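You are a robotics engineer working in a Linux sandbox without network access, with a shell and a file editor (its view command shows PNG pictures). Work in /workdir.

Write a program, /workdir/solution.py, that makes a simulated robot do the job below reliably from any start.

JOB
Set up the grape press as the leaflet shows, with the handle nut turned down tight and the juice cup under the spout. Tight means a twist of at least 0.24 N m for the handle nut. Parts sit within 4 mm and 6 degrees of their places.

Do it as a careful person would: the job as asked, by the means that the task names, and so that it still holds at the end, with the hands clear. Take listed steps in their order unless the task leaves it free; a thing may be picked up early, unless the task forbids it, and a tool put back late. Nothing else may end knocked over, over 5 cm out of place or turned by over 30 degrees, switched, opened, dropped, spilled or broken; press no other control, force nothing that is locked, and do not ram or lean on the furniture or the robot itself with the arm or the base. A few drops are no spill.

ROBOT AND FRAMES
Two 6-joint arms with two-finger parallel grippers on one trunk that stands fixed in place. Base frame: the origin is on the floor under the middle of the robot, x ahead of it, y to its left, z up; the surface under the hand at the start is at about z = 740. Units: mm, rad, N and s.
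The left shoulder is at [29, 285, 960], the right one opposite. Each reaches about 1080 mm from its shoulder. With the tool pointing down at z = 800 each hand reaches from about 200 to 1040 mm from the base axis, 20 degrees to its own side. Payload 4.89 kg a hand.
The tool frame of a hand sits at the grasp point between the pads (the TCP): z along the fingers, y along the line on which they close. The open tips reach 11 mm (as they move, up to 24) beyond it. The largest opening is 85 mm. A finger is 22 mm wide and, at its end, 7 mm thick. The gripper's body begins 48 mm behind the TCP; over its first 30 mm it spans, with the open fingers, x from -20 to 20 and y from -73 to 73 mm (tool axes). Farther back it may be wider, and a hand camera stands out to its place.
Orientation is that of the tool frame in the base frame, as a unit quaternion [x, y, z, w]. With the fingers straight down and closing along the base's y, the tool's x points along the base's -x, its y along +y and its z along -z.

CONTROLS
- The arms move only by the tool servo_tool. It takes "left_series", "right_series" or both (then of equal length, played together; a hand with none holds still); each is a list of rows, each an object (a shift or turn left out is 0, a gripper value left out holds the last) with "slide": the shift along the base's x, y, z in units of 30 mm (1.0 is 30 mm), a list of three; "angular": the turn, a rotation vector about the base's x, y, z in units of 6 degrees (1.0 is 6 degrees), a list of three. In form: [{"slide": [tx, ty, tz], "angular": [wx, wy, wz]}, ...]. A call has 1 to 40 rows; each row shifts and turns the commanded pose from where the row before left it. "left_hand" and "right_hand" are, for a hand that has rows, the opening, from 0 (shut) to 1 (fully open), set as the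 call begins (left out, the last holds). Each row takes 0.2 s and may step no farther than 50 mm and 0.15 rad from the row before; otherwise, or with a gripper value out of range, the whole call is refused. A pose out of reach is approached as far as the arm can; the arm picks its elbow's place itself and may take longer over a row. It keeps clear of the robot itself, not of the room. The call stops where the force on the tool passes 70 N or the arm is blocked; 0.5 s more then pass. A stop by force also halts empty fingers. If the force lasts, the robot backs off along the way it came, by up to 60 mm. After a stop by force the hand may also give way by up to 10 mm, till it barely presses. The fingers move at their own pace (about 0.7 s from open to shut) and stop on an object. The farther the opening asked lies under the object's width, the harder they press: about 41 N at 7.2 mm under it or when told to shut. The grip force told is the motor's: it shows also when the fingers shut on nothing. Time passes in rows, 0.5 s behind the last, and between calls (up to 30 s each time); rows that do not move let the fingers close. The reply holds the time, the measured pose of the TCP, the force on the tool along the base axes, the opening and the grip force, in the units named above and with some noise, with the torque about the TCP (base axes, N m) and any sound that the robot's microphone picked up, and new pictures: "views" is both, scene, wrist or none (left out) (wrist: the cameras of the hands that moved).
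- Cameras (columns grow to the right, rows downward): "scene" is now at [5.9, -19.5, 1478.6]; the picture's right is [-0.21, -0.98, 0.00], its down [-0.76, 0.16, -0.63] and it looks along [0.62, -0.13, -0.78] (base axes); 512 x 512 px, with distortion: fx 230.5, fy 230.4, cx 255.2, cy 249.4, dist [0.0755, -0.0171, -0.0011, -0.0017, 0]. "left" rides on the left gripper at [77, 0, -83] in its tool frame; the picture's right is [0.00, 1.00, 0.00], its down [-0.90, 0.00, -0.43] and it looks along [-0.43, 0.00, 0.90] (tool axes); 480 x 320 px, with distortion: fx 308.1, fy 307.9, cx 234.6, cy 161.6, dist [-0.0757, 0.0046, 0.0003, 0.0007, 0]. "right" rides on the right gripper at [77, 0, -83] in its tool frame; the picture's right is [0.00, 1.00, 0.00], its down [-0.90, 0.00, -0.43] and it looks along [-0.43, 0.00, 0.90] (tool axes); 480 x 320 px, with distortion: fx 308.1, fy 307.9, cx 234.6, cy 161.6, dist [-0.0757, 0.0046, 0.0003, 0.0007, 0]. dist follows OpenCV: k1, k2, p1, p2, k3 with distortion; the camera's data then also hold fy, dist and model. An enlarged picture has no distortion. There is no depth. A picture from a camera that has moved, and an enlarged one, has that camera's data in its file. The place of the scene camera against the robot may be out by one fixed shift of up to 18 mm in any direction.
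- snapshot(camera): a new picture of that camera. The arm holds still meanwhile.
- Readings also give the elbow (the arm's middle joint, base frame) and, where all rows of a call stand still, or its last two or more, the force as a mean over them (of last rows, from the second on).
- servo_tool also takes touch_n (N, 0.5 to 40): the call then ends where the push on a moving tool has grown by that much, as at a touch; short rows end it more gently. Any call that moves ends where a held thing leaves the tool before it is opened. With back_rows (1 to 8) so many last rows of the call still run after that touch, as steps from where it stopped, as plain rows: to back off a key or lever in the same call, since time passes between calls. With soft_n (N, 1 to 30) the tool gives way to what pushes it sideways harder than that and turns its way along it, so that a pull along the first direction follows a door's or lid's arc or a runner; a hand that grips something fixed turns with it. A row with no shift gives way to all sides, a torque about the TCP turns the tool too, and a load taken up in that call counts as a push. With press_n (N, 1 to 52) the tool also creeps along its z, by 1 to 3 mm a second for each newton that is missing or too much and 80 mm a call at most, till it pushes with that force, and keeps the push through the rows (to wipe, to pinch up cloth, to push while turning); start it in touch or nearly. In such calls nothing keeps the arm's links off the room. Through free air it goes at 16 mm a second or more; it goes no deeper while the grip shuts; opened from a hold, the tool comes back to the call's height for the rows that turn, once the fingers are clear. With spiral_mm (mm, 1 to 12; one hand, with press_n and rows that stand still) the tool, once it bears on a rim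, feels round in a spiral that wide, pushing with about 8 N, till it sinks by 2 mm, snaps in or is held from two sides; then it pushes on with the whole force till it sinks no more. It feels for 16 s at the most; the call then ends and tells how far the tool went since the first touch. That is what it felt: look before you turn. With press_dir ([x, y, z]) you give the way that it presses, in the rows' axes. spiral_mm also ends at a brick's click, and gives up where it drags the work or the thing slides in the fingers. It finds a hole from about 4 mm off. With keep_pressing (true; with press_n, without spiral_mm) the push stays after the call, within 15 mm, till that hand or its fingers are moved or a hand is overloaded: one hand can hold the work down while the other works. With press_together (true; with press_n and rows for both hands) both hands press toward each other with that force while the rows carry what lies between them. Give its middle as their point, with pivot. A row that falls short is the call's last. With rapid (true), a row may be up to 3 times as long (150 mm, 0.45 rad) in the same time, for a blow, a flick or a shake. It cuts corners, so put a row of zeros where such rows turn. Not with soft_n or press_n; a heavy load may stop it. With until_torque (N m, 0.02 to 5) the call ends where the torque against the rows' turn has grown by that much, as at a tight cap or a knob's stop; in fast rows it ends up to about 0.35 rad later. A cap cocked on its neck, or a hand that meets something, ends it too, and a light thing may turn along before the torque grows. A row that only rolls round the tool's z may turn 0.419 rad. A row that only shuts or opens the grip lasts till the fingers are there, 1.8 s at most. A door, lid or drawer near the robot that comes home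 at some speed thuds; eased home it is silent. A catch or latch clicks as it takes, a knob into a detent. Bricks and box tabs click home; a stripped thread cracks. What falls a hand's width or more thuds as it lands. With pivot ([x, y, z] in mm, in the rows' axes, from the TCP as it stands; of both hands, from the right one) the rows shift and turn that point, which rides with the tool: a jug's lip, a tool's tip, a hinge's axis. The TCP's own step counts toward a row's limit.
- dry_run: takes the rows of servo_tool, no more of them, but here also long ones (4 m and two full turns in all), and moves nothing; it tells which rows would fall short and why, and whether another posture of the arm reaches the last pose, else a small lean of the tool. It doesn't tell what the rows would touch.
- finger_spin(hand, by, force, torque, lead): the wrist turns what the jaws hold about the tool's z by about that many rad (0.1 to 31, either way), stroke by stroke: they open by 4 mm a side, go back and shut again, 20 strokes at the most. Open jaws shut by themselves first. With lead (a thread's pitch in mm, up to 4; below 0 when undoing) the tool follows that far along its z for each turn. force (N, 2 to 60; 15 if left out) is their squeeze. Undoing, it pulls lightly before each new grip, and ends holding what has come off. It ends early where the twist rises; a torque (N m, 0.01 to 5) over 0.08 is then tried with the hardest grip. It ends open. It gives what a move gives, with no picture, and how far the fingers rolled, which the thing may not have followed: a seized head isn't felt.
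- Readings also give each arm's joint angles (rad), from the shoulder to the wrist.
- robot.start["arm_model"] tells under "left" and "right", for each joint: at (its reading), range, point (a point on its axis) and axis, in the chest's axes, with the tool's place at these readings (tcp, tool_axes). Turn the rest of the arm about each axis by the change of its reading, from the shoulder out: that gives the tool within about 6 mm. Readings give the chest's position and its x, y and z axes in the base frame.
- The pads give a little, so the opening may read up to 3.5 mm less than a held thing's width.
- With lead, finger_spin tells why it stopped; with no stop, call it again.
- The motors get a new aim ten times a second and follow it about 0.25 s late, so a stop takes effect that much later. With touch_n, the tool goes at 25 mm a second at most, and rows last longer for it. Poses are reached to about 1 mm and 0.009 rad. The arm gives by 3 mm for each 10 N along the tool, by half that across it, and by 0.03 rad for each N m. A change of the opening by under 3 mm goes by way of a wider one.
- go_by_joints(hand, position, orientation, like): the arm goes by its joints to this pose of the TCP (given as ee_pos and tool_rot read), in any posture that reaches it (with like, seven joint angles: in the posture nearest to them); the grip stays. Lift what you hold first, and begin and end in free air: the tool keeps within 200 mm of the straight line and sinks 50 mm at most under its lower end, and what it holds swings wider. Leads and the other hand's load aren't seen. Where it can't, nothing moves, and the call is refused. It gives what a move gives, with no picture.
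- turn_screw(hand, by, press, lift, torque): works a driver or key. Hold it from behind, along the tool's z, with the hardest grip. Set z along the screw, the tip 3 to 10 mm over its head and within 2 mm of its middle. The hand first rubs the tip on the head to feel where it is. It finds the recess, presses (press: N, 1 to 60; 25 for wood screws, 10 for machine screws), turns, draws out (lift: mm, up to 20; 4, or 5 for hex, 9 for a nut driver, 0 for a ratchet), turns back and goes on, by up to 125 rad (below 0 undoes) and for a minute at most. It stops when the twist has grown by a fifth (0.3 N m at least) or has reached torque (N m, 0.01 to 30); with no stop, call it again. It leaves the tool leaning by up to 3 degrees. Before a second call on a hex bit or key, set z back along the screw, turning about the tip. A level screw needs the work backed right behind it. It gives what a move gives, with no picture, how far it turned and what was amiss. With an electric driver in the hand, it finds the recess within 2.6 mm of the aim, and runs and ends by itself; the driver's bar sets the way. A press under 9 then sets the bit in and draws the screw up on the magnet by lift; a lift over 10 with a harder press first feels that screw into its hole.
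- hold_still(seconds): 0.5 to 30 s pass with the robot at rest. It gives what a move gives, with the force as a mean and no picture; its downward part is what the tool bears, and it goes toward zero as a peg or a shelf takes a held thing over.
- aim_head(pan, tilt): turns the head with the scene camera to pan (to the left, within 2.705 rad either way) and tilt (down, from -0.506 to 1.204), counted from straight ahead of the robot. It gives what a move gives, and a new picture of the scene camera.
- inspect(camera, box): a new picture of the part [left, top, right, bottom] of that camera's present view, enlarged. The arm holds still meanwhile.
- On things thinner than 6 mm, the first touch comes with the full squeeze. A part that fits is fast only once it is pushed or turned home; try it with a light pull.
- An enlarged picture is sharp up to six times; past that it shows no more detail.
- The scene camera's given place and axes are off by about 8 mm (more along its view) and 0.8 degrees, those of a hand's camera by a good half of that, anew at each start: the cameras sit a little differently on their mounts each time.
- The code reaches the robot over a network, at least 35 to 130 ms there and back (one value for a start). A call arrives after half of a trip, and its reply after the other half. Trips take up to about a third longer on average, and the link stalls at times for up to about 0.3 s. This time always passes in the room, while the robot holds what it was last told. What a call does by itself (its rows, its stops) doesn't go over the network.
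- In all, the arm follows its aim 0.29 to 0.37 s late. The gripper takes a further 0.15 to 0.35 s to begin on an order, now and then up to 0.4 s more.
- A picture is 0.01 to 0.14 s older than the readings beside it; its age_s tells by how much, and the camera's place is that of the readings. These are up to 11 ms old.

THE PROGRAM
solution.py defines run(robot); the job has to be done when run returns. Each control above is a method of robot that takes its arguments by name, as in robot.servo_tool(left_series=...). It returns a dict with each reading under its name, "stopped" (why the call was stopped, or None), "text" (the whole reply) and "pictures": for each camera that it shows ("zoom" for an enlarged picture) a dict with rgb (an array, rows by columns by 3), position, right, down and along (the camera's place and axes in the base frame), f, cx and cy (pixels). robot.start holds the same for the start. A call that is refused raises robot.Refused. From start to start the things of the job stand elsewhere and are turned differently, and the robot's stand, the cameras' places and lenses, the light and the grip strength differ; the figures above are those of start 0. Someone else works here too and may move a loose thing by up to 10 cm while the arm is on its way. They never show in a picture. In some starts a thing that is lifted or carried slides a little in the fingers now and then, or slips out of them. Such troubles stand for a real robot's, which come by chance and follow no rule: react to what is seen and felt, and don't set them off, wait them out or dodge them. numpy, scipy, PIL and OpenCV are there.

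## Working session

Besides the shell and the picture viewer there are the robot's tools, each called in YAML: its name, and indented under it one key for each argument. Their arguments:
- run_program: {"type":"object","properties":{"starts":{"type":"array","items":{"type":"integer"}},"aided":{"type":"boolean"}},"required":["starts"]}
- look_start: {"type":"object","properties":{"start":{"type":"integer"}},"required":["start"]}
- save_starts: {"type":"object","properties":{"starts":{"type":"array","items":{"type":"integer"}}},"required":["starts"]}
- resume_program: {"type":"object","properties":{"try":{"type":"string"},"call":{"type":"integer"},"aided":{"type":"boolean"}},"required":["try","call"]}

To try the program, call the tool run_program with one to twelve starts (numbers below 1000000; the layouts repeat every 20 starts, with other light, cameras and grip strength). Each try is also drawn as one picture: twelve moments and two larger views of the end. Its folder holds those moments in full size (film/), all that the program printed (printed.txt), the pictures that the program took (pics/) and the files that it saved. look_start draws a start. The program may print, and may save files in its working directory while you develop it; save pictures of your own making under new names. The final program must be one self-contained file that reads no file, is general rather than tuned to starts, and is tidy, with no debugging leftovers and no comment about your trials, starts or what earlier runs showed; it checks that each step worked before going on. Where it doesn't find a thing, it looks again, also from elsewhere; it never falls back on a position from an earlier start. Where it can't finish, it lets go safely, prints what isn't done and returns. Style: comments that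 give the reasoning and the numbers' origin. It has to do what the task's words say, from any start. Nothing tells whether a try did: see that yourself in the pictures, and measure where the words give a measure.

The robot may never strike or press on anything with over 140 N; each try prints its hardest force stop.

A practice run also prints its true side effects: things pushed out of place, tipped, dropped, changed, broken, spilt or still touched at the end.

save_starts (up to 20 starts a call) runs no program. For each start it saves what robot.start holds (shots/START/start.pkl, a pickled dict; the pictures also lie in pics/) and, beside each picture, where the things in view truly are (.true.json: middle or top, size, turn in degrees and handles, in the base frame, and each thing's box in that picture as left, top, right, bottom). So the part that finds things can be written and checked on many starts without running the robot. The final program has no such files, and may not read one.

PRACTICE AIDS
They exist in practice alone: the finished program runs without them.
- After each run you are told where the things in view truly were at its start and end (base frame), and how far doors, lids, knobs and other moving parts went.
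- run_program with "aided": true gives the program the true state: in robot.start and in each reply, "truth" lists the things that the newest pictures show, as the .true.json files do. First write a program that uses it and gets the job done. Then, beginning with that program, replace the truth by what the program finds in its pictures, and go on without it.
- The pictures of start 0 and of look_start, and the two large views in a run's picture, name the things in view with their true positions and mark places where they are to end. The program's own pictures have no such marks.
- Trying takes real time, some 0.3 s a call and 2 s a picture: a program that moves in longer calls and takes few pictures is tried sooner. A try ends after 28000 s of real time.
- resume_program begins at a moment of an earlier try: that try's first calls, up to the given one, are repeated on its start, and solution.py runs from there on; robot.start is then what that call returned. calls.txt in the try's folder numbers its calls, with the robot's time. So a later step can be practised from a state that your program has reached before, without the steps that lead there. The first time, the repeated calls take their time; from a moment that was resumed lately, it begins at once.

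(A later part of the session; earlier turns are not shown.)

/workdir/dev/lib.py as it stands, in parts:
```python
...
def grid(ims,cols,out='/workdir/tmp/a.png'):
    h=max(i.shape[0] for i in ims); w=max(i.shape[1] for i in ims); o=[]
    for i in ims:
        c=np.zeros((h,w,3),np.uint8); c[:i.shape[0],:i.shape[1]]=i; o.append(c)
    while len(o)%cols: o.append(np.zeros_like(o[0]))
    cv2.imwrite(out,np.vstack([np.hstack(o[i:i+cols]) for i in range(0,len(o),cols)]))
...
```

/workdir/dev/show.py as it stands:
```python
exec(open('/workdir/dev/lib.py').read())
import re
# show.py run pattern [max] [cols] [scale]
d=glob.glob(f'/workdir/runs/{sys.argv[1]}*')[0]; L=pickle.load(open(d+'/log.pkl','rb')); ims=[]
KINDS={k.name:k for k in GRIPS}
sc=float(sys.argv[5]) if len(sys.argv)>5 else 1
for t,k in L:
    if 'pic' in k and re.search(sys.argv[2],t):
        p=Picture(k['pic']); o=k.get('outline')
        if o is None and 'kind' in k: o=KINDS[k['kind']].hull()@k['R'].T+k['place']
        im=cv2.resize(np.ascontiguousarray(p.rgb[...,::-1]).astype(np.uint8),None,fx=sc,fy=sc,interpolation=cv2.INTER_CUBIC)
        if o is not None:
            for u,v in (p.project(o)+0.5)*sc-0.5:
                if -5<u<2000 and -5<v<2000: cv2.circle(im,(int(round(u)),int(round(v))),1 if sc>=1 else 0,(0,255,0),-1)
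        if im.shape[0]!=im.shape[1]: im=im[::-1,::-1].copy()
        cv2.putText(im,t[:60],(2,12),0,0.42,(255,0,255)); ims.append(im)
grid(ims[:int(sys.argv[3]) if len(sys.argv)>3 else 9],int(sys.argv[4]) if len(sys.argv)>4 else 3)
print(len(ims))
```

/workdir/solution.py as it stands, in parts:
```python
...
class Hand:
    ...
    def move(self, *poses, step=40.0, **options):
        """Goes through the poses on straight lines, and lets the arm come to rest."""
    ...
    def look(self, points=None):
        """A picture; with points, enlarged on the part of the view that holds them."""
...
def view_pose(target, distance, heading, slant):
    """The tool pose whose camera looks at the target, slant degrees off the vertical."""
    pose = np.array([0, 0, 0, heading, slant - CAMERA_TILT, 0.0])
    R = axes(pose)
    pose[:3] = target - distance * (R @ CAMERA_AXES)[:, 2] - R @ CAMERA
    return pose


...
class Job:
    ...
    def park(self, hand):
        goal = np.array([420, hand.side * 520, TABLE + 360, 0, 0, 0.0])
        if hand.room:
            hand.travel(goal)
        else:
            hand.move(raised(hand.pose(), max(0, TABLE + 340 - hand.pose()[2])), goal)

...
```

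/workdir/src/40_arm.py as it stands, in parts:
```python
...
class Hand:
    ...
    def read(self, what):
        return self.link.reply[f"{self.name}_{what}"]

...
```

run_program:
  starts: [0]
  aided: true

```text
start 0: the program ran to its end; ended at 569 s after 312 calls; force stops 0; side effects: none; picture: runs/012_start0/film.png
truly, at the start (base frame, mm): strainer disc middle [539.0, 150.0, 752.0], turned 64.0 degrees; pressing plate middle [605.0, -351.0, 771.0], turned 125.0 degrees; oak spacer middle [515.0, 2.0, 755.0], turned -73.0 degrees; oak spacer middle [544.0, -83.0, 755.0], turned 8.0 degrees; thrust washer middle [571.0, -145.0, 744.0], turned 97.0 degrees; oak stave middle [670.0, 207.0, 801.0], turned 174.0 degrees; oak stave middle [710.0, 203.0, 801.0], turned 174.0 degrees; oak stave middle [750.0, 198.0, 801.0], turned 174.0 degrees; oak stave middle [790.0, 194.0, 801.0], turned 174.0 degrees; oak stave middle [830.0, 190.0, 801.0], turned 174.0 degrees; oak stave middle [665.0, 155.0, 801.0], turned 174.0 degrees; oak stave middle [705.0, 151.0, 801.0], turned 174.0 degrees; oak stave middle [744.0, 147.0, 801.0], turned 174.0 degrees; oak stave middle [784.0, 143.0, 801.0], turned 174.0 degrees; oak stave middle [824.0, 138.0, 801.0], turned 174.0 degrees; basket hoop middle [758.0, -279.0, 751.0], turned 90.0 degrees
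truly, at the end (base frame, mm): strainer disc middle [730.0, -90.0, 812.0], turned 49.0 degrees; pressing plate middle [730.0, -89.0, 855.0], turned 145.0 degrees; oak spacer middle [730.0, -90.0, 901.0], turned -83.0 degrees; oak spacer middle [546.0, -85.0, 755.0], turned -13.0 degrees; thrust washer middle [571.0, -145.0, 744.0], turned 97.0 degrees; oak stave middle [765.0, -138.0, 855.0], turned -144.0 degrees; oak stave middle [695.0, -42.0, 855.0], turned -144.0 degrees; oak stave middle [674.0, -108.0, 855.0], turned 108.0 degrees; oak stave middle [730.0, -149.0, 855.0], turned -180.0 degrees; oak stave middle [695.0, -138.0, 855.0], turned 144.0 degrees; oak stave middle [786.0, -108.0, 855.0], turned 72.0 degrees; oak stave middle [674.0, -72.0, 855.0], turned 72.0 degrees; oak stave middle [786.0, -72.0, 855.0], turned 108.0 degrees; oak stave middle [730.0, -31.0, 855.0], turned 180.0 degrees; oak stave middle [765.0, -42.0, 855.0], turned 144.0 degrees; basket hoop middle [731.0, -90.0, 901.0], turned 110.0 degrees
FAILED Trouble('the right arm was stopped on its way: stopped in row 9 (right hand): the held thing left the tool; the commanded pose is now the measured one')
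```

```bash
cd /workdir && cat > dev/tr.sh <<'E'
#!/bin/bash
# tr.sh run [from-pattern]
f=$(ls -d /workdir/runs/$1*|tail -1)/trace.txt
sed -e 's/stopped in row \([0-9]*\) ([a-z]* hand): the force on the tool changed by as much as was asked; the commanded pose now lies on the row.s line, as far along as the tool got/TOUCH\1/' $f | cut -c1-${W:-260}
E
chmod +x dev/tr.sh; dev/tr.sh 012 | grep -v "oak stave\|grip 9\|grip 10"
```

```text
[37 p17 t92] close strainer disc [0.8 0.4 0. ] -0.00 0.56
[41 p17 t100] grip 23.50 [ 0.1 -0.6  1. ] [ 0.2  0.1 -0.6  0.   0.   0.1]
[43 p18 t102] held lifted strainer disc 23.50 [-0.1  0.3 -1.5] [0. 0. 0.] truth [-0.7  0.7 -0.4]
[45 p19 t107] held over strainer disc 23.50 [ 0.3 -0.6 -2.2] [0. 0. 0.] truth [ 0.7  0.2 -0.6]
[52 p19 t115] enter None [ -0.4  -0.3 227.8] [-0.8  0.1 -1.9]
[53 p19 t123] down None [-0.   0.5  0.1] [-0.4 -0.1  5. ]
[57 p20 t132] close pressing plate [-0.1 -0.5  0. ] -0.00 0.44
[64 p20 t143] grip 25.90 [0.3 0.3 0.2] [ 0.1  0.5 -0.  -0.2  0.3 -0.2]
[66 p21 t144] held lifted pressing plate 25.90 [-0.3  0.2 -2.4] [-0.  0.  0.] truth [ 0.1 -0.6 -1.2]
[68 p22 t149] held over pressing plate 25.90 [ 0.4 -0.3 -2.1] [0. 0. 0.] truth [ 0.3  0.1 -0.2]
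[70 p22 t153] enter None [  0.4   0.3 228.5] [-3.5  0.1 -1.5]
[71 p22 t160] down None [-0.1  0.7  0.1] [-1.6 -2.3  4.2]
[92 p25 t194] enter None [-0.9  0.1  0.1] [-1.4  0.5  7.3]
[106 p28 t223] enter None [-1.1 -0.2 -0.1] [-3.8 -1.4  8. ]
[125 p31 t254] enter None [-1.   0.4 -0.2] [-2.9  0.   7.6]
[140 p34 t282] enter None [-0.4 -0.4  0.1] [-1.8  1.7  6.2]
[159 p37 t312] enter None [-0.2 -0.7  0.2] [-0.5  4.3  7.3]
[175 p40 t341] enter None [-0.3  0.5  2.2] [-2.7  3.4  9.5]
[198 p43 t376] enter None [-0.3  0.5  0. ] [-0.8 -0.7  9.7]
[214 p46 t404] enter None [-0.7  0.3 -0.2] [ 0.3 -2.   8.2]
[233 p49 t435] enter None [-1.2  0.2  0.2] [-1.6  0.8  6. ]
[252 p52 t466] enter TOUCH5 [ 0.7  0.2 20. ] [0.2 0.2 0.3]
[253 p52 t474] spiral ['chest axes: [[1.0, 0.0, 0.0], [0.0, 1.0, 0.0], [0.0, 0.0, 1.0]]', 'head pan, tilt: [-0.209, 0.89]', 'stopped in row 3 (left hand): it sank and bears again, or is held from two sides; the commanded pose is now the measured one'] [-2.2 -0
[258 p53 t486] close basket hoop [ 1.8 -0.4  0. ] -0.00 0.33
[265 p53 t497] grip 18.80 [ 0.4 -2.   1.4] [-0.5 -1.1  1.5  0.   0.3 -0.5]
[267 p54 t498] held lifted basket hoop 18.20 [-0.2 -0.6 -2.1] [-0.1  0.   0. ] truth [-0.5 -0.   5.6]
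[269 p55 t503] held over basket hoop 18.20 [ 0.2  0.  -2.4] [-0.1 -0.  -0. ] truth [0.3 0.4 5.5]
[276 p56 t510] held low basket hoop 18.20 [ 0.2  0.2 -3.2] [-0.1  0.   0. ] truth [-0.   0.2  5.4]
[277 p56 t514] down None [ 0.6  0.3 -0.7] [-0.4 -0.5  4.7] [-0.1 -0.   0. ]
[278 p57 t514] held down basket hoop 18.20 [-0.4 -0.5  4.7] [-0.1 -0.   0. ] truth [-0.1  0.5  5.6]
[281 p58 t518] after
[283 p59 t522] close oak spacer [0.9 1.1 0. ] -0.00 0.83
[289 p59 t532] grip 47.10 [1.2 0.1 0. ] [ 0.3 -0.3  0.8 -0.1 -0.   0.1]
[291 p60 t533] held lifted oak spacer 47.10 [ 0.  -0.5 -0.1] [ 0. -0.  0.] truth [-1.2  0.5 -0. ]
[293 p61 t538] held over oak spacer 47.10 [-0.5 -0.2 -0.7] [-0.  0. -0.] truth [-0.6 -0.1 -0.3]
[300 p61 t546] enter None [  0.3  -0.6 230.2] [-0.5  0.4 -0.1]
[301 p61 t551] down TOUCH19 [-0.3 -0.5 -0.5] [0.1 0.  1.2]
[305 p62 t558] close oak spacer [0.8 0.5 0. ] -0.00 0.69
[309 p62 t565] grip 47.80 [-0.9 -0.6 -0.6] [ 0.2  0.3 -0.4  0.4 -0.2 -0.2]
[311 p63 t566] held lifted oak spacer 47.80 [-0.1 -0.8 -1.1] [ 0. -0.  0.] truth [-0.6  0.1  0.1]
[312 p63 t569] SOUND 02, -0.0001], [0.0002, 1.0, 0.0], [0.0001, 0.0, 1.0]]
head pan, tilt: [-0.209, 0.89]
heard: thud
stopped in row 9 (right hand): the held thing left the tool; the commanded pose is now the measured one
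[312 p63 t569] Traceback (most recent call last):
  File "solution.py", line 1078, in run
    try: job.work(); print('done',job.link.calls,job.link.reply['clock'],round(time.process_time()))
         ~~~~~~~~^^
  File "solution.py", line 978, in work
    self.thread(SPACER, 176)
    ~~~~~~~~~~~^^^^^^^^^^^^^
  File "solution.py", line 917, in thread
    hand.travel(hold.tool(seat + rise * UP, heading))
    ~~~~~~~~~~~^^^^^^^^^^^^^^^^^^^^^^^^^^^^^^^^^^^^^^
  File "solution.py", line 626, in travel
    raise Trouble(f"the {self.name} arm was stopped on its way: {stopped}")
<run_path>.Trouble: the right arm was stopped on its way: stopped in row 9 (right hand): the held thing left the tool; the commanded pose is now the measured one
```

```bash
cd /workdir && python dev/show.py 012 "hoop|after|spacer" 9; grep -n "" runs/012_start0/calls.txt | tail -4 | cut -c1-100
```

```text
11
309:309 564.6 s servo_tool
310:310 566.1 s servo_tool
311:311 566.2 s snapshot
312:312 568.6 s servo_tool
```

View /workdir/tmp/a.png

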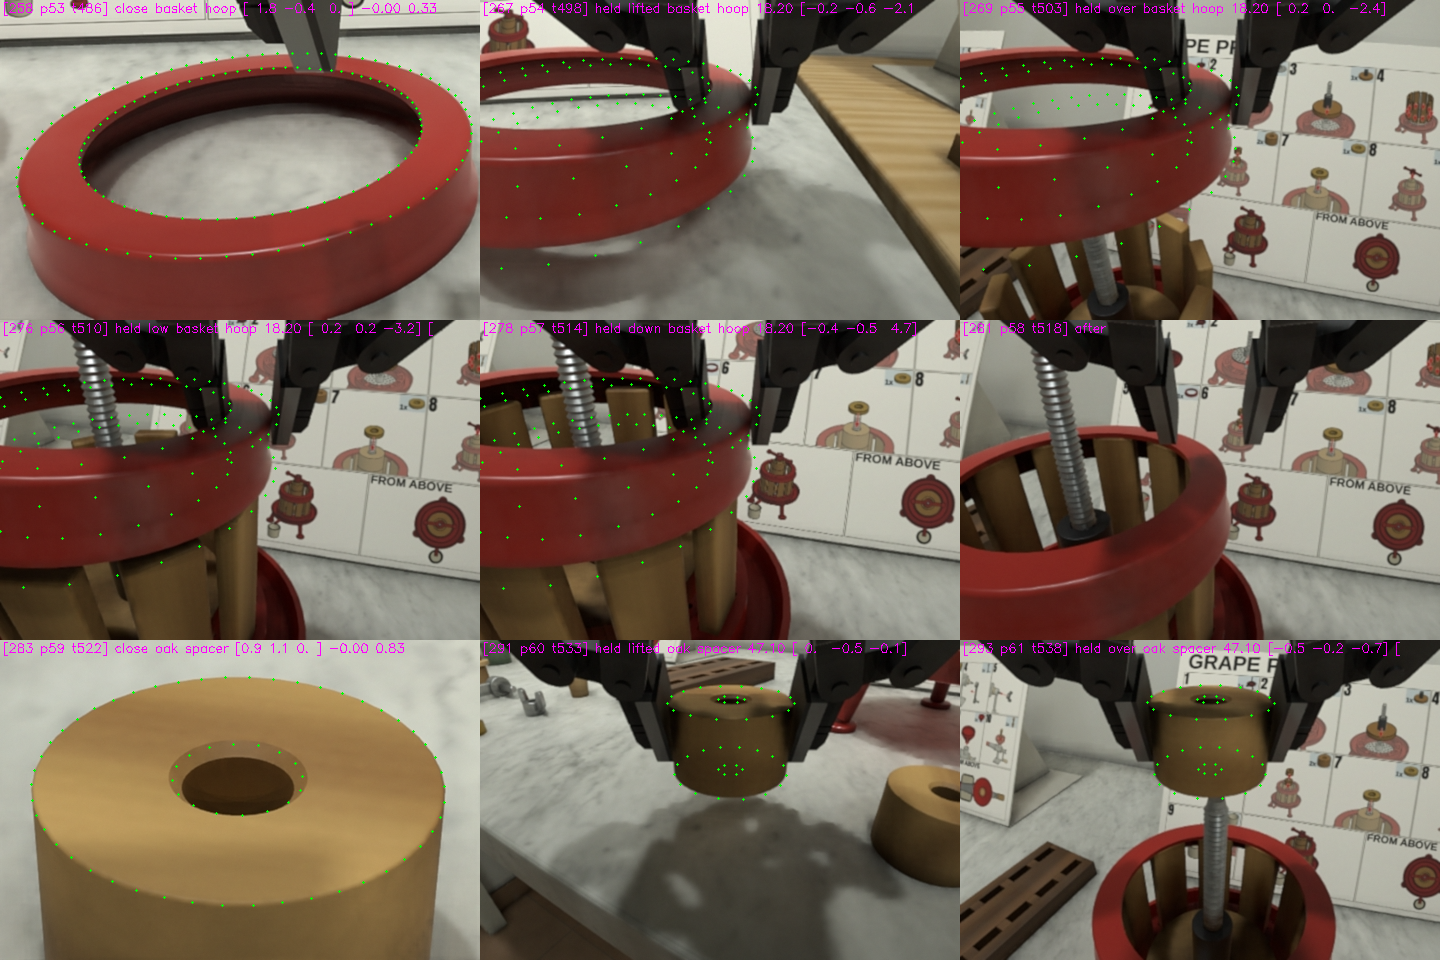

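run_program:
  starts: [1,8]
  aided: true

```text
start 1: the program ran to its end; ended at 950 s after 493 calls; force stops 0; side effects: none; picture: runs/013_start1/film.png
truly, at the start (base frame, mm): strainer disc middle [604.0, 145.0, 752.0], turned -153.0 degrees; pressing plate middle [658.0, -289.0, 771.0], turned -162.0 degrees; oak spacer middle [597.0, 33.0, 755.0], turned 86.0 degrees; oak spacer middle [591.0, -61.0, 755.0], turned -63.0 degrees; thrust washer middle [536.0, -143.0, 744.0], turned -21.0 degrees; oak stave middle [708.0, 114.0, 801.0], turned -170.0 degrees; oak stave middle [748.0, 121.0, 801.0], turned -170.0 degrees; oak stave middle [787.0, 128.0, 801.0], turned -170.0 degrees; oak stave middle [826.0, 135.0, 801.0], turned -170.0 degrees; oak stave middle [866.0, 141.0, 801.0], turned -170.0 degrees; oak stave middle [717.0, 63.0, 801.0], turned -170.0 degrees; oak stave middle [756.0, 70.0, 801.0], turned -170.0 degrees; oak stave middle [796.0, 77.0, 801.0], turned -170.0 degrees; oak stave middle [835.0, 83.0, 801.0], turned -170.0 degrees; oak stave middle [875.0, 90.0, 801.0], turned -170.0 degrees; basket hoop middle [812.0, -323.0, 751.0], turned 88.0 degrees
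truly, at the end (base frame, mm): strainer disc middle [780.0, -89.0, 812.0], turned -173.0 degrees; pressing plate middle [781.0, -90.0, 855.0], turned -153.0 degrees; oak spacer middle [780.0, -89.0, 901.0], turned 74.0 degrees; oak spacer middle [780.0, -89.0, 931.0], turned -64.0 degrees; oak stave middle [815.0, -137.0, 855.0], turned -144.0 degrees; oak stave middle [724.0, -71.0, 855.0], turned 72.0 degrees; oak stave middle [780.0, -149.0, 855.0], turned 180.0 degrees; oak stave middle [724.0, -108.0, 855.0], turned 108.0 degrees; oak stave middle [746.0, -137.0, 855.0], turned 144.0 degrees; oak stave middle [836.0, -108.0, 855.0], turned -108.0 degrees; oak stave middle [836.0, -72.0, 855.0], turned 108.0 degrees; oak stave middle [746.0, -42.0, 855.0], turned -144.0 degrees; oak stave middle [780.0, -32.0, 855.0], turned -180.0 degrees; oak stave middle [815.0, -42.0, 855.0], turned 144.0 degrees; basket hoop middle [782.0, -90.0, 902.0], turned 107.0 degrees; juice cup middle [657.0, -90.0, 761.0], turned -162.0 degrees
done 493 950.3 41

start 8: the program ran to its end; ended at 895 s after 472 calls; force stops 0; side effects: none; picture: runs/013_start8/film.png
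truly, at the start (base frame, mm): strainer disc middle [653.0, 214.0, 752.0], turned 174.0 degrees; pressing plate middle [708.0, -287.0, 771.0], turned 78.0 degrees; oak spacer middle [656.0, 108.0, 755.0], turned -178.0 degrees; oak spacer middle [611.0, 36.0, 755.0], turned -69.0 degrees; thrust washer middle [668.0, -84.0, 744.0], turned 111.0 degrees; oak stave middle [762.0, 167.0, 801.0], turned -168.0 degrees; oak stave middle [802.0, 176.0, 801.0], turned -168.0 degrees; oak stave middle [841.0, 184.0, 801.0], turned -168.0 degrees; oak stave middle [880.0, 192.0, 801.0], turned -168.0 degrees; oak stave middle [919.0, 200.0, 801.0], turned -168.0 degrees; oak stave middle [773.0, 116.0, 801.0], turned -168.0 degrees; oak stave middle [812.0, 125.0, 801.0], turned -168.0 degrees; oak stave middle [851.0, 133.0, 801.0], turned -168.0 degrees; oak stave middle [891.0, 141.0, 801.0], turned -168.0 degrees; oak stave middle [930.0, 149.0, 801.0], turned -168.0 degrees; basket hoop middle [879.0, -256.0, 751.0], turned 99.0 degrees
truly, at the end (base frame, mm): pressing plate middle [830.0, -40.0, 855.0], turned 98.0 degrees; oak spacer middle [829.0, -40.0, 931.0], turned 172.0 degrees; oak spacer middle [831.0, -40.0, 901.0], turned -82.0 degrees; thrust washer middle [830.0, -40.0, 950.0], turned 70.0 degrees; oak stave middle [865.0, -88.0, 855.0], turned -144.0 degrees; oak stave middle [774.0, -22.0, 855.0], turned 72.0 degrees; oak stave middle [830.0, -99.0, 855.0], turned 180.0 degrees; oak stave middle [774.0, -58.0, 855.0], turned 108.0 degrees; oak stave middle [865.0, 8.0, 855.0], turned 144.0 degrees; oak stave middle [886.0, -58.0, 855.0], turned -108.0 degrees; oak stave middle [886.0, -22.0, 855.0], turned 108.0 degrees; oak stave middle [796.0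, 8.0, 855.0], turned -144.0 degrees; oak stave middle [795.0, -88.0, 855.0], turned 144.0 degrees; basket hoop middle [831.0, -40.0, 901.0], turned 120.0 degrees; juice cup middle [711.0, -40.0, 761.0], turned 118.0 degrees; handle nut middle [830.0, -40.0, 965.0], turned -128.0 degrees
done 472 894.9 41
```

```bash
cd /workdir && for s in 1 8; do echo == $s; W=200 dev/tr.sh 013_start$s | grep -v "oak stave\|grip 9\|grip 10\|enter None\|held lifted\|^left\|^chest\|^head" | tail -42; done
```

```text
== 1
[372 p70 t717] text clock: 717.0
right_ee_pos: [780.0, -89.5, 991.9]
right_tool_rot: [0.606, 0.796, -0.003, 0.002]
right_ft_force: [-4.0, -2.7, 1.7]
right_ft_torque: [-0.1, 0.15, 0.06]
right_width: 30.1
right_grasp_force: 20.7
right_joint angles: [0.262, 0.756, 0.0, 0.906, 1.66, 1.578, 1.564]
right_elbow: [341.1, -338.6, 1272.1]
right joints allow a turn about the tool's z of: [1.396, -4.538]
[373 p71 t717] held turned handle nut 30.10 [-4.  -2.7  1.7] [-0.1  0.2  0.1] truth None
[378 p71 t729] turn 1 None 224.80 [ -0.2  -0.5 223.9] 105.53 -74.47 [ 0.4 -0.1  3.4] [-0.  0.  0.] 30.10
[378 p71 t729] text clock: 729.1
right_ee_pos: [780.2, -90.2, 991.4]
right_tool_rot: [0.605, 0.796, 0.0, 0.002]
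right_ft_force: [0.4, -0.1, 3.4]
right_ft_torque: [-0.02, 0.01, 0.03]
right_width: 30.1
right_grasp_force: 20.8
right_joint angles: [0.26, 0.752, 0.0, 0.915, 1.667, 1.574, 1.56]
right_elbow: [338.5, -337.9, 1269.6]
right joints allow a turn about the tool's z of: [1.396, -4.538]
[379 p72 t729] held turned handle nut 30.10 [ 0.4 -0.1  3.4] [-0.  0.  0.] truth None
[388 p72 t746] turn 2 None 224.10 [ -0.3  -0.3 223.1] 105.53 -74.63 [-5.9 -3.   3.9] [-0.1  0.   0. ] 30.20
[396 p72 t762] turn 3 None 223.40 [ -0.1  -0.9 222.4] 105.21 -74.40 [-3.5 -5.6  3.8] [-0.2  0.2  0. ] 29.90
[405 p72 t779] turn 4 None 221.80 [ -0.4   0.1 221. ] 105.69 -74.47 [-3.7  0.2  3.8] [-0.   0.1  0. ] 29.70
[411 p72 t793] turn 5 None 221.60 [ -0.2  -0.2 220. ] 105.53 -74.72 [-2.4 -2.8  3. ] [-0.   0.   0.1] 29.20
[421 p72 t811] turn 6 None 219.90 [ -0.5  -0.3 218.9] 104.86 -74.89 [-4.7 -2.1  3.2] [-0.   0.2  0.1] 28.70
[430 p72 t828] turn 7 None 218.80 [ -0.3   0.2 217.8] 104.95 -74.89 [-0.8 -0.1  3.9] [-0.   0.   0.1] 28.70
[440 p72 t845] turn 8 None 217.80 [ -0.8   0.9 216.8] 104.95 -74.73 [-1.7  3.4  3.4] [0. 0. 0.] 28.50
[448 p72 t861] turn 9 None 216.70 [ -0.4   0.6 215.8] 105.21 -74.80 [-4.6 -0.4  3.4] [-0.1  0.2  0. ] 28.60
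[455 p72 t875] turn 10 None 215.80 [ -0.4   0.  214.9] 105.28 -75.21 [-0.7  0.6  3.6] [0.  0.2 0. ] 28.70
[461 p72 t888] turn 11 None 214.60 [ -0.4   0.3 213.8] 105.21 -74.89 [-1.3 -1.5  4. ] [-0.   0.1  0. ] 28.70
[466 p72 t900] turn 12 None 214.50 [ -0.2   0.2 213.5] 105.27 -74.31 [-4.7 -0.3  4.1] [0.  0.1 0.1] 29.00
[471 p72 t910] turn 13 stopped in row 4 (right hand): the torque grew by the amount asked; the commanded pose is now the measured one 213.60 [  0.    0.8 212.2] 105.85 66.59 [-0.2  0.3  0.4] [ 0.   0.
[474 p73 t914] after
[476 p74 t919] close juice cup [ 1.7 -2.4  0. ] -0.00 0.44
[483 p74 t930] grip 51.10 [-0.3 -0.8 -0.3] [-0.4  0.  -0.1  0.1  0.1  0.1]
[487 p76 t937] held over juice cup 51.10 [ 0.5  0.  -0.5] [-0.  0.  0.] truth [ 0.7 -0.  -0.7]
[488 p76 t940] slide None
[489 p76 t942] down TOUCH5 [-0.  -0.   0.5]
[492 p77 t945] after
== 8
[361 p70 t685] turn 0 None 227.00 [  0.7  -0.1 223.7] 107.98 -72.43 [-1.  -3.4  2. ] [-0.  0.  0.] 30.00
[361 p70 t685] text clock: 685.3
right_ee_pos: [830.4, -40.2, 991.5]
right_tool_rot: [0.591, 0.807, 0.001, 0.0]
right_ft_force: [-1.0, -3.4, 2.0]
right_ft_torque: [-0.02, 0.04, 0.05]
right_width: 30.0
right_grasp_force: 35.1
right_joint angles: [0.302, 1.004, 0.0, 0.45, 1.456, 1.569, 1.566]
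right_elbow: [398.5, -307.8, 1185.1]
right joints allow a turn about the tool's z of: [1.396, -4.538]
[362 p71 t685] held turned handle nut 30.00 [-1.  -3.4  2. ] [-0.  0.  0.] truth None
[369 p71 t700] turn 1 None 223.50 [ -0.    0.7 222.5] 107.73 -72.27 [1.3 4.  4.1] [0.  0.1 0. ] 30.40
[369 p71 t700] text clock: 700.1
right_ee_pos: [829.6, -39.3, 990.3]
right_tool_rot: [0.59, 0.808, 0.001, 0.001]
right_ft_force: [1.3, 4.0, 4.1]
right_ft_torque: [0.0, 0.07, 0.02]
right_width: 30.4
right_grasp_force: 35.1
right_joint angles: [0.302, 1.004, 0.0, 0.456, 1.459, 1.571, 1.564]
right_elbow: [399.0, -307.5, 1183.8]
right joints allow a turn about the tool's z of: [1.396, -4.538]
[370 p72 t700] held turned handle nut 30.40 [1.3 4.  4.1] [0.  0.1 0. ] truth None
[380 p72 t718] turn 2 None 223.30 [  0.1   0.9 222.7] 107.25 -72.50 [3.6 5.5 3.4] [0.  0.1 0.1] 30.00
[390 p72 t736] turn 3 None 222.80 [  0.5   0.2 221.9] 107.73 -72.27 [-0.2 -0.1  4.3] [0. 0. 0.] 29.90
[396 p72 t749] turn 4 None 221.80 [  0.3  -0.1 221. ] 107.57 -72.27 [-0.4 -0.7  3.7] [0. 0. 0.] 29.90
[404 p72 t764] turn 5 None 221.80 [  0.1   0.6 220.9] 107.98 -72.18 [2.  4.1 2.3] [-0.   0.   0.1] 29.80
[414 p72 t781] turn 6 None 221.30 [  0.7  -1.2 220.2] 107.82 -72.18 [ 4.6 -2.8  3.5] [-0.2  0.1  0. ] 30.10
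[424 p72 t799] turn 7 None 219.30 [  0.2   0.5 218.4] 107.66 -72.50 [0.3 0.1 2.8] [-0.   0.1  0.1] 29.70
[430 p72 t812] turn 8 None 218.60 [  0.1   0.5 217.7] 107.25 -72.75 [-2.8  2.   4.6] [0. 0. 0.] 29.80
[435 p72 t824] turn 9 None 218.00 [  0.1   0.7 217. ] 106.99 -73.17 [1.8 3.5 3.6] [-0.1  0.1  0. ] 30.00
[441 p72 t837] turn 10 None 216.80 [  0.3  -0.  215.8] 106.83 -73.01 [4.9 2.3 4.7] [-0.1  0.1  0. ] 30.20
[447 p72 t850] turn 11 None 216.90 [  0.1   0.3 216.2] 106.99 -73.17 [1.4 0.  4.6] [-0.1  0.2  0. ] 29.90
[453 p72 t861] turn 12 stopped in row 6 (right hand): the torque grew by the amount asked; the commanded pose is now the measured one 216.70 [ -0.2   0.2 215.6] 106.83 37.81 [ 0.4  1.1 -0.8] [-0.  -0.
[456 p73 t865] after
[458 p74 t868] close juice cup [2.1 0.7 0. ] 0.00 0.21
[462 p74 t876] grip 51.30 [-0.1 -1.2  0.9] [ 0.3 -0.5 -0.2 -0.  -0.  -0.2]
[466 p76 t881] held over juice cup 50.90 [ 0.9  0.7 -1. ] [ 0. -0.  0.] truth None
[467 p76 t884] slide None
[468 p76 t886] down TOUCH5 [ 0.5 -0.1  0. ]
[471 p77 t890] after
```

View /workdir/runs/013_start1/film.png

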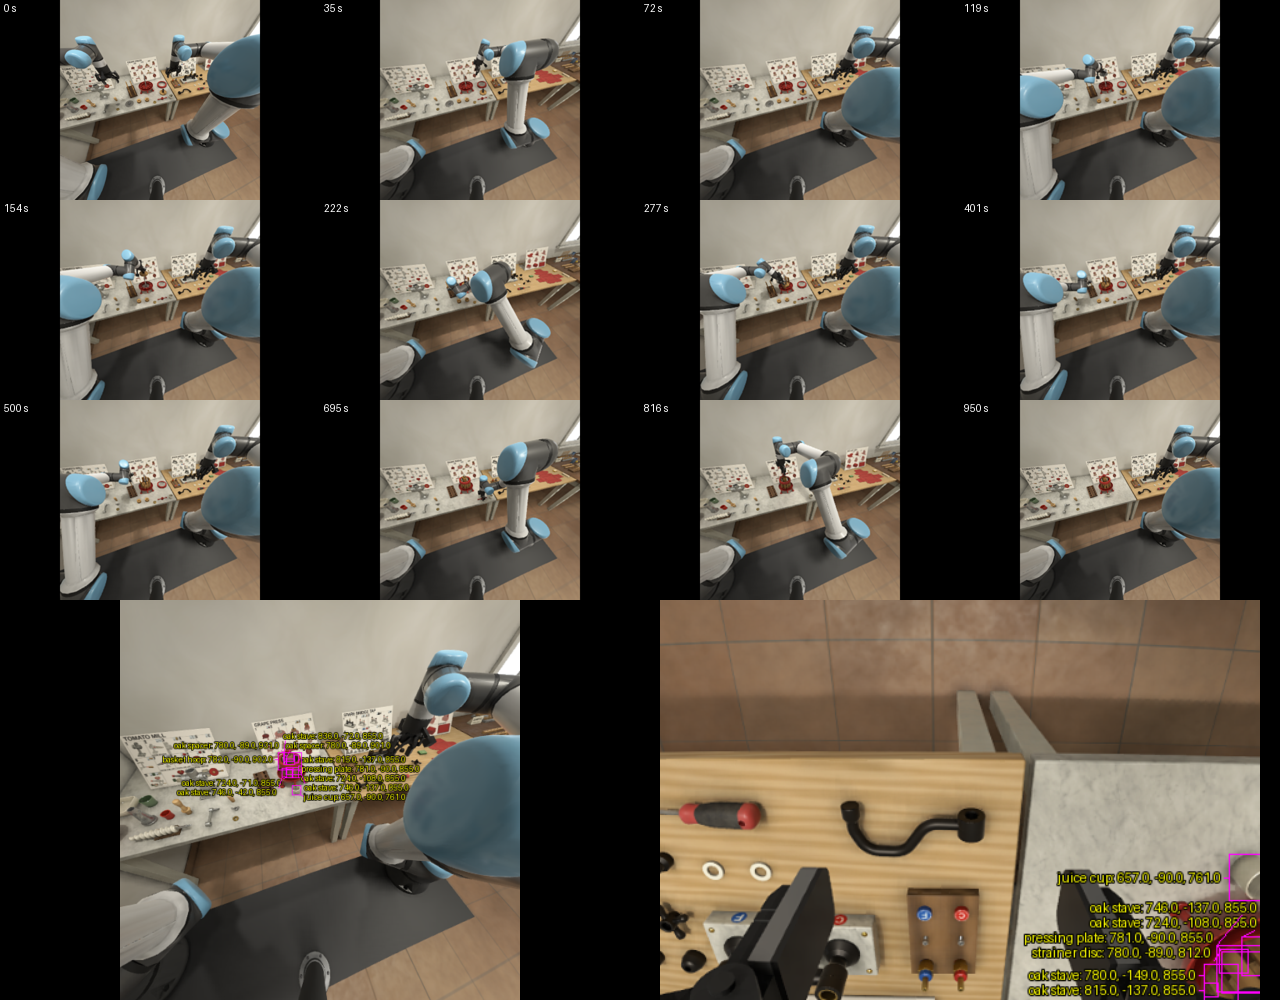

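```bash
cd /workdir && for s in 1 8; do W=400 dev/tr.sh 013_start$s | grep "turn 1[23]\|spiral\|TOUCH.*washer"; done; for s in 1 8; do dev/tr.sh 013_start$s | grep -A9 "close thrust\|close handle" | cut -c1-150; done; python dev/show.py 013_start1 "washer|nut|after|cup" 12 4 0.75
```

```text
[167 p37 t358] spiral ['chest position: [-0.0, -0.0, 959.9]', 'chest axes: [[1.0, 0.0, 0.0002], [0.0, 1.0, 0.0], [-0.0002, 0.0, 1.0]]', 'head pan, tilt: [-0.286, 0.876]'] [-0.8  0.6  3.5]
[348 p67 t677] spiral ['chest axes: [[1.0, 0.0002, 0.0], [-0.0002, 1.0, 0.0], [0.0, 0.0, 1.0]]', 'head pan, tilt: [-0.286, 0.876]', 'stopped in row 3 (right hand): it sank and bears again, or is held from two sides; the commanded pose is now the measured one'] [  0.1   0.9 205.7]
[466 p72 t900] turn 12 None 214.50 [ -0.2   0.2 213.5] 105.27 -74.31 [-4.7 -0.3  4.1] [0.  0.1 0.1] 29.00
[471 p72 t910] turn 13 stopped in row 4 (right hand): the torque grew by the amount asked; the commanded pose is now the measured one 213.60 [  0.    0.8 212.2] 105.85 66.59 [-0.2  0.3  0.4] [ 0.   0.  -0.2] 29.80
[308 p61 t586] spiral ['chest position: [-0.0, -0.2, 959.9]', 'chest axes: [[1.0, 0.0, 0.0001], [0.0, 1.0, 0.0], [-0.0001, 0.0, 1.0]]', 'head pan, tilt: [0.066, 0.843]'] [ -0.9   0.2 157.5]
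[453 p72 t861] turn 12 stopped in row 6 (right hand): the torque grew by the amount asked; the commanded pose is now the measured one 216.70 [ -0.2   0.2 215.6] 106.83 37.81 [ 0.4  1.1 -0.8] [-0.  -0.  -0.6] 28.80
[333 p65 t646] close thrust washer [-0.   0.5  0. ] 0.00 0.41
[336 p65 t652] grip 35.20 [-0.4  0.7 -0.6] [ 0.3 -0.1 -0.7 -0.2  0.2 -0.2]
[338 p66 t654] held lifted thrust washer 35.20 [-0.1  0.4 -0.4] [-0. -0.  0.] truth [ 0.5  0.2 -1.4]
[340 p67 t659] held over thrust washer 35.20 [ 0.3  0.  -1.1] [ 0. -0. -0.] truth [ 1.   0.  -1.7]
[347 p67 t668] enter TOUCH6 [ -0.8  -0.1 233.3] [ 0.6  0.7 -0.2]
[348 p67 t677] spiral ['chest axes: [[1.0, 0.0002, 0.0], [-0.0002, 1.0, 0.0], [0.0, 0.0, 1.0]]', 'head pan, tilt: [-0.286, 0.876]', 'stopped in row 3 
[349 p67 t678] down None [ 0.3  0.8 -0.4] [-5.6 -4.2  5.6]
[353 p68 t687] close handle nut [-0.4  0.4  0. ] -0.00 0.78
[360 p68 t698] grip 30.10 [-0.9  0.1  0.3] [-0.3 -0.2  0.4  0.4  0.3 -0. ]
[362 p69 t699] held lifted handle nut 30.10 [ 0.2 -1.1 -2.1] [ 0.  0. -0.] truth None
[364 p70 t705] held over handle nut 30.10 [-0.4 -0.2 -2.5] [-0. -0.  0.] truth None
[371 p70 t714] enter TOUCH5 [  0.2   0.8 236.5] [-0.2  0.2  0.3]
[372 p70 t717] turn 0 None 236.50 [ -0.5   0.  224.4] 105.53 -74.56 [-4.  -2.7  1.7] [-0.1  0.2  0.1] 30.10
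[372 p70 t717] text clock: 717.0
left_ee_pos: [418.3, 519.6, 1100.6]
left_tool_rot: [-0.002, 1.0, 0.001, -0.001]
left_ft_force: [0.4, -1.2, -0.2]
[332 p65 t629] close thrust washer [-0.   0.8  0. ] 0.00 0.45
[337 p65 t638] grip 35.40 [ 0.1 -0.5  0.4] [ 0.4  0.   0.5  0.3 -0.   0.2]
[339 p66 t640] held lifted thrust washer 35.40 [ 0.1 -0.3 -1.5] [-0. -0.  0.] truth [-0.7 -1.1 -1.1]
[341 p67 t644] held over thrust washer 35.40 [ 0.2  0.5 -0.2] [-0.  0. -0.] truth [ 0.1 -1.2 -0.6]
[344 p67 t648] enter None [  0.2  -0.2 228.9] [-0.5  3.3 -0.6]
[345 p67 t651] down None [ 0.7 -0.1 -0.1] [-2.9  2.4  6.1]
[349 p68 t660] close handle nut [-0.1  0.   0. ] 0.31 0.70
[353 p68 t667] grip 30.00 [ 0.3  1.3 -0.6] [ 0.   0.3  0.4  0.3 -0.2  0. ]
[355 p69 t669] held lifted handle nut 30.00 [ 0.4 -0.5 -1.4] [ 0. -0. -0.] truth None
[357 p70 t677] held over handle nut 30.00 [ 1.2 -0.3 -1.3] [0. 0. 0.] truth None
[360 p70 t682] enter None [ -0.1   0.8 227. ] [-0.2  0.4 -1. ]
[361 p70 t685] turn 0 None 227.00 [  0.7  -0.1 223.7] 107.98 -72.43 [-1.  -3.4  2. ] [-0.  0.  0.] 30.00
[361 p70 t685] text clock: 685.3
left_ee_pos: [418.7, 519.5, 1100.6]
left_tool_rot: [-0.002, 1.0, 0.0, 0.0]
left_ft_force: [-0.2, 0.9, -0.2]
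14
```

View /workdir/tmp/a.png

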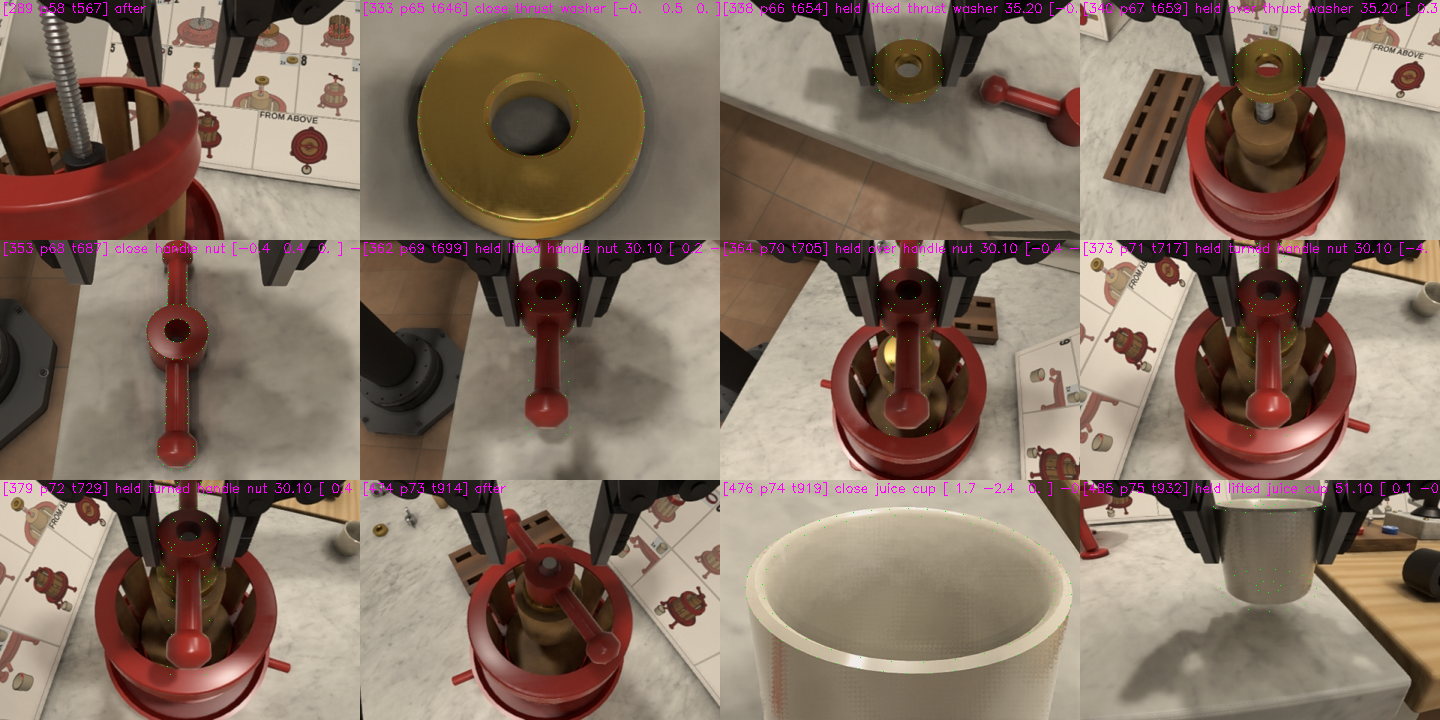

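```bash
cd /workdir && cat > dev/leaf.py <<'E'


def run(robot):
    job=Job(robot); job.park(job.hands[0]); job.park(job.hands[1])
    h=job.hands[1]; C=np.array([730,-90,740.])
    for dy,dz in ((-165,62),(0,75),(160,65)):
        T=C+[205,dy,dz]
        if dy>-100: 
            h.move(view_pose(T,430,0,50)) 
        else: h.move(view_pose(T,400,0,50),view_pose(T,230,0,62))
        h.look(); h.look(np.array([T+[0,a,b] for a in (-50,50) for b in (-45,45)]))
        h.move(view_pose(T,430,0,50))
E
cat src/*.py dev/leaf.py > solution.py
```

```text
(no output)
```

run_program:
  starts: [0]

```text
start 0: the program ran to its end; ended at 20 s after 14 calls; force stops 0; side effects: none; picture: runs/014_start0/film.png
truly, at the start (base frame, mm): strainer disc middle [539.0, 150.0, 752.0], turned 64.0 degrees; pressing plate middle [605.0, -351.0, 771.0], turned 125.0 degrees; oak spacer middle [515.0, 2.0, 755.0], turned -73.0 degrees; oak spacer middle [544.0, -83.0, 755.0], turned 8.0 degrees; thrust washer middle [571.0, -145.0, 744.0], turned 97.0 degrees; oak stave middle [670.0, 207.0, 801.0], turned 174.0 degrees; oak stave middle [710.0, 203.0, 801.0], turned 174.0 degrees; oak stave middle [750.0, 198.0, 801.0], turned 174.0 degrees; oak stave middle [790.0, 194.0, 801.0], turned 174.0 degrees; oak stave middle [830.0, 190.0, 801.0], turned 174.0 degrees; oak stave middle [665.0, 155.0, 801.0], turned 174.0 degrees; oak stave middle [705.0, 151.0, 801.0], turned 174.0 degrees; oak stave middle [744.0, 147.0, 801.0], turned 174.0 degrees; oak stave middle [784.0, 143.0, 801.0], turned 174.0 degrees; oak stave middle [824.0, 138.0, 801.0], turned 174.0 degrees; basket hoop middle [758.0, -279.0, 751.0], turned 90.0 degrees
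truly, at the end (base frame, mm): strainer disc middle [539.0, 150.0, 752.0], turned 64.0 degrees; pressing plate middle [605.0, -351.0, 771.0], turned 125.0 degrees; oak spacer middle [515.0, 2.0, 755.0], turned -73.0 degrees; oak spacer middle [544.0, -83.0, 755.0], turned 8.0 degrees; thrust washer middle [571.0, -145.0, 744.0], turned 97.0 degrees; oak stave middle [670.0, 207.0, 801.0], turned 174.0 degrees; oak stave middle [710.0, 203.0, 801.0], turned 174.0 degrees; oak stave middle [750.0, 198.0, 801.0], turned 174.0 degrees; oak stave middle [790.0, 194.0, 801.0], turned 174.0 degrees; oak stave middle [830.0, 190.0, 801.0], turned 174.0 degrees; oak stave middle [665.0, 155.0, 801.0], turned 174.0 degrees; oak stave middle [705.0, 151.0, 801.0], turned 174.0 degrees; oak stave middle [744.0, 147.0, 801.0], turned 174.0 degrees; oak stave middle [784.0, 143.0, 801.0], turned 174.0 degrees; oak stave middle [824.0, 138.0, 801.0], turned 174.0 degrees; basket hoop middle [758.0, -279.0, 751.0], turned 90.0 degrees
```

```bash
cd /workdir && ls runs/014_start0/pics; python - <<'E'
exec(open('/workdir/dev/lib.py').read())
fs=sorted(f for f in glob.glob('runs/014_start0/pics/*.png') if '000_' not in f)
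grid([cv2.imread(f)[::-1,::-1] for f in fs],2)
E
```

```text
000_left.json
000_left.png
000_right.json
000_right.png
000_scene.json
000_scene.png
005_right.json
005_right.png
006_zoom.json
006_zoom.png
010_right.json
010_right.png
011_zoom.json
011_zoom.png
015_right.json
015_right.png
016_zoom.json
016_zoom.png
```

View /workdir/tmp/a.png

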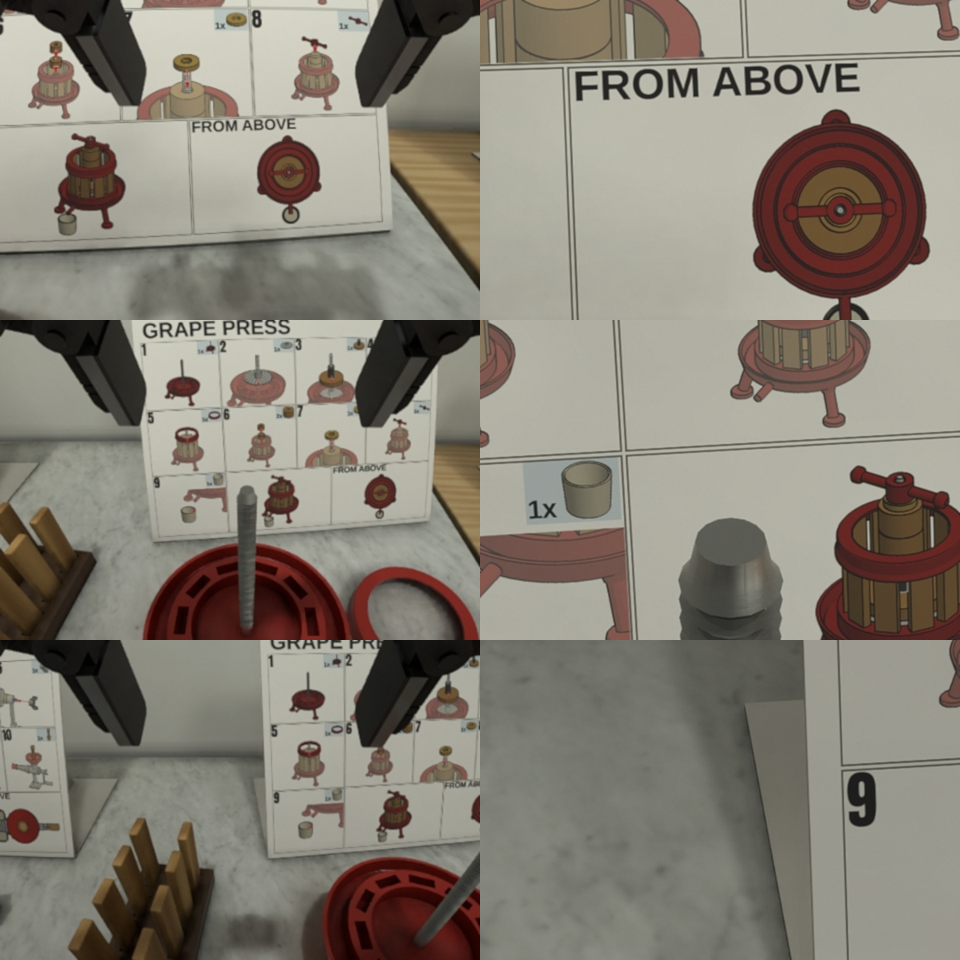

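```bash
cd /workdir && cat > dev/leaf.py <<'E'


def run(robot):
    job=Job(robot); job.park(job.hands[0]); job.park(job.hands[1])
    h=job.hands[1]; C=np.array([730,-90,740.])
    T=C+[205,-165,62]
    h.move(view_pose(T,400,0,50),view_pose(T,230,0,62))
    h.look(); robot.inspect(camera='right',box=[108,86,273,196]); robot.inspect(camera='right',box=[150,90,231,144]); robot.inspect(camera='right',box=[300,76,475,206])
E
cat src/*.py dev/leaf.py > solution.py
```

```text
(no output)
```

run_program:
  starts: [0]

```text
start 0: the program ran to its end; ended at 12 s after 7 calls; force stops 0; side effects: none; picture: runs/015_start0/film.png
truly, at the start (base frame, mm): strainer disc middle [539.0, 150.0, 752.0], turned 64.0 degrees; pressing plate middle [605.0, -351.0, 771.0], turned 125.0 degrees; oak spacer middle [515.0, 2.0, 755.0], turned -73.0 degrees; oak spacer middle [544.0, -83.0, 755.0], turned 8.0 degrees; thrust washer middle [571.0, -145.0, 744.0], turned 97.0 degrees; oak stave middle [670.0, 207.0, 801.0], turned 174.0 degrees; oak stave middle [710.0, 203.0, 801.0], turned 174.0 degrees; oak stave middle [750.0, 198.0, 801.0], turned 174.0 degrees; oak stave middle [790.0, 194.0, 801.0], turned 174.0 degrees; oak stave middle [830.0, 190.0, 801.0], turned 174.0 degrees; oak stave middle [665.0, 155.0, 801.0], turned 174.0 degrees; oak stave middle [705.0, 151.0, 801.0], turned 174.0 degrees; oak stave middle [744.0, 147.0, 801.0], turned 174.0 degrees; oak stave middle [784.0, 143.0, 801.0], turned 174.0 degrees; oak stave middle [824.0, 138.0, 801.0], turned 174.0 degrees; basket hoop middle [758.0, -279.0, 751.0], turned 90.0 degrees
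truly, at the end (base frame, mm): strainer disc middle [539.0, 150.0, 752.0], turned 64.0 degrees; pressing plate middle [605.0, -351.0, 771.0], turned 125.0 degrees; oak spacer middle [515.0, 2.0, 755.0], turned -73.0 degrees; oak spacer middle [544.0, -83.0, 755.0], turned 8.0 degrees; thrust washer middle [571.0, -145.0, 744.0], turned 97.0 degrees; oak stave middle [670.0, 207.0, 801.0], turned 174.0 degrees; oak stave middle [710.0, 203.0, 801.0], turned 174.0 degrees; oak stave middle [750.0, 198.0, 801.0], turned 174.0 degrees; oak stave middle [790.0, 194.0, 801.0], turned 174.0 degrees; oak stave middle [830.0, 190.0, 801.0], turned 174.0 degrees; oak stave middle [665.0, 155.0, 801.0], turned 174.0 degrees; oak stave middle [705.0, 151.0, 801.0], turned 174.0 degrees; oak stave middle [744.0, 147.0, 801.0], turned 174.0 degrees; oak stave middle [784.0, 143.0, 801.0], turned 174.0 degrees; oak stave middle [824.0, 138.0, 801.0], turned 174.0 degrees; basket hoop middle [758.0, -279.0, 751.0], turned 90.0 degrees
```

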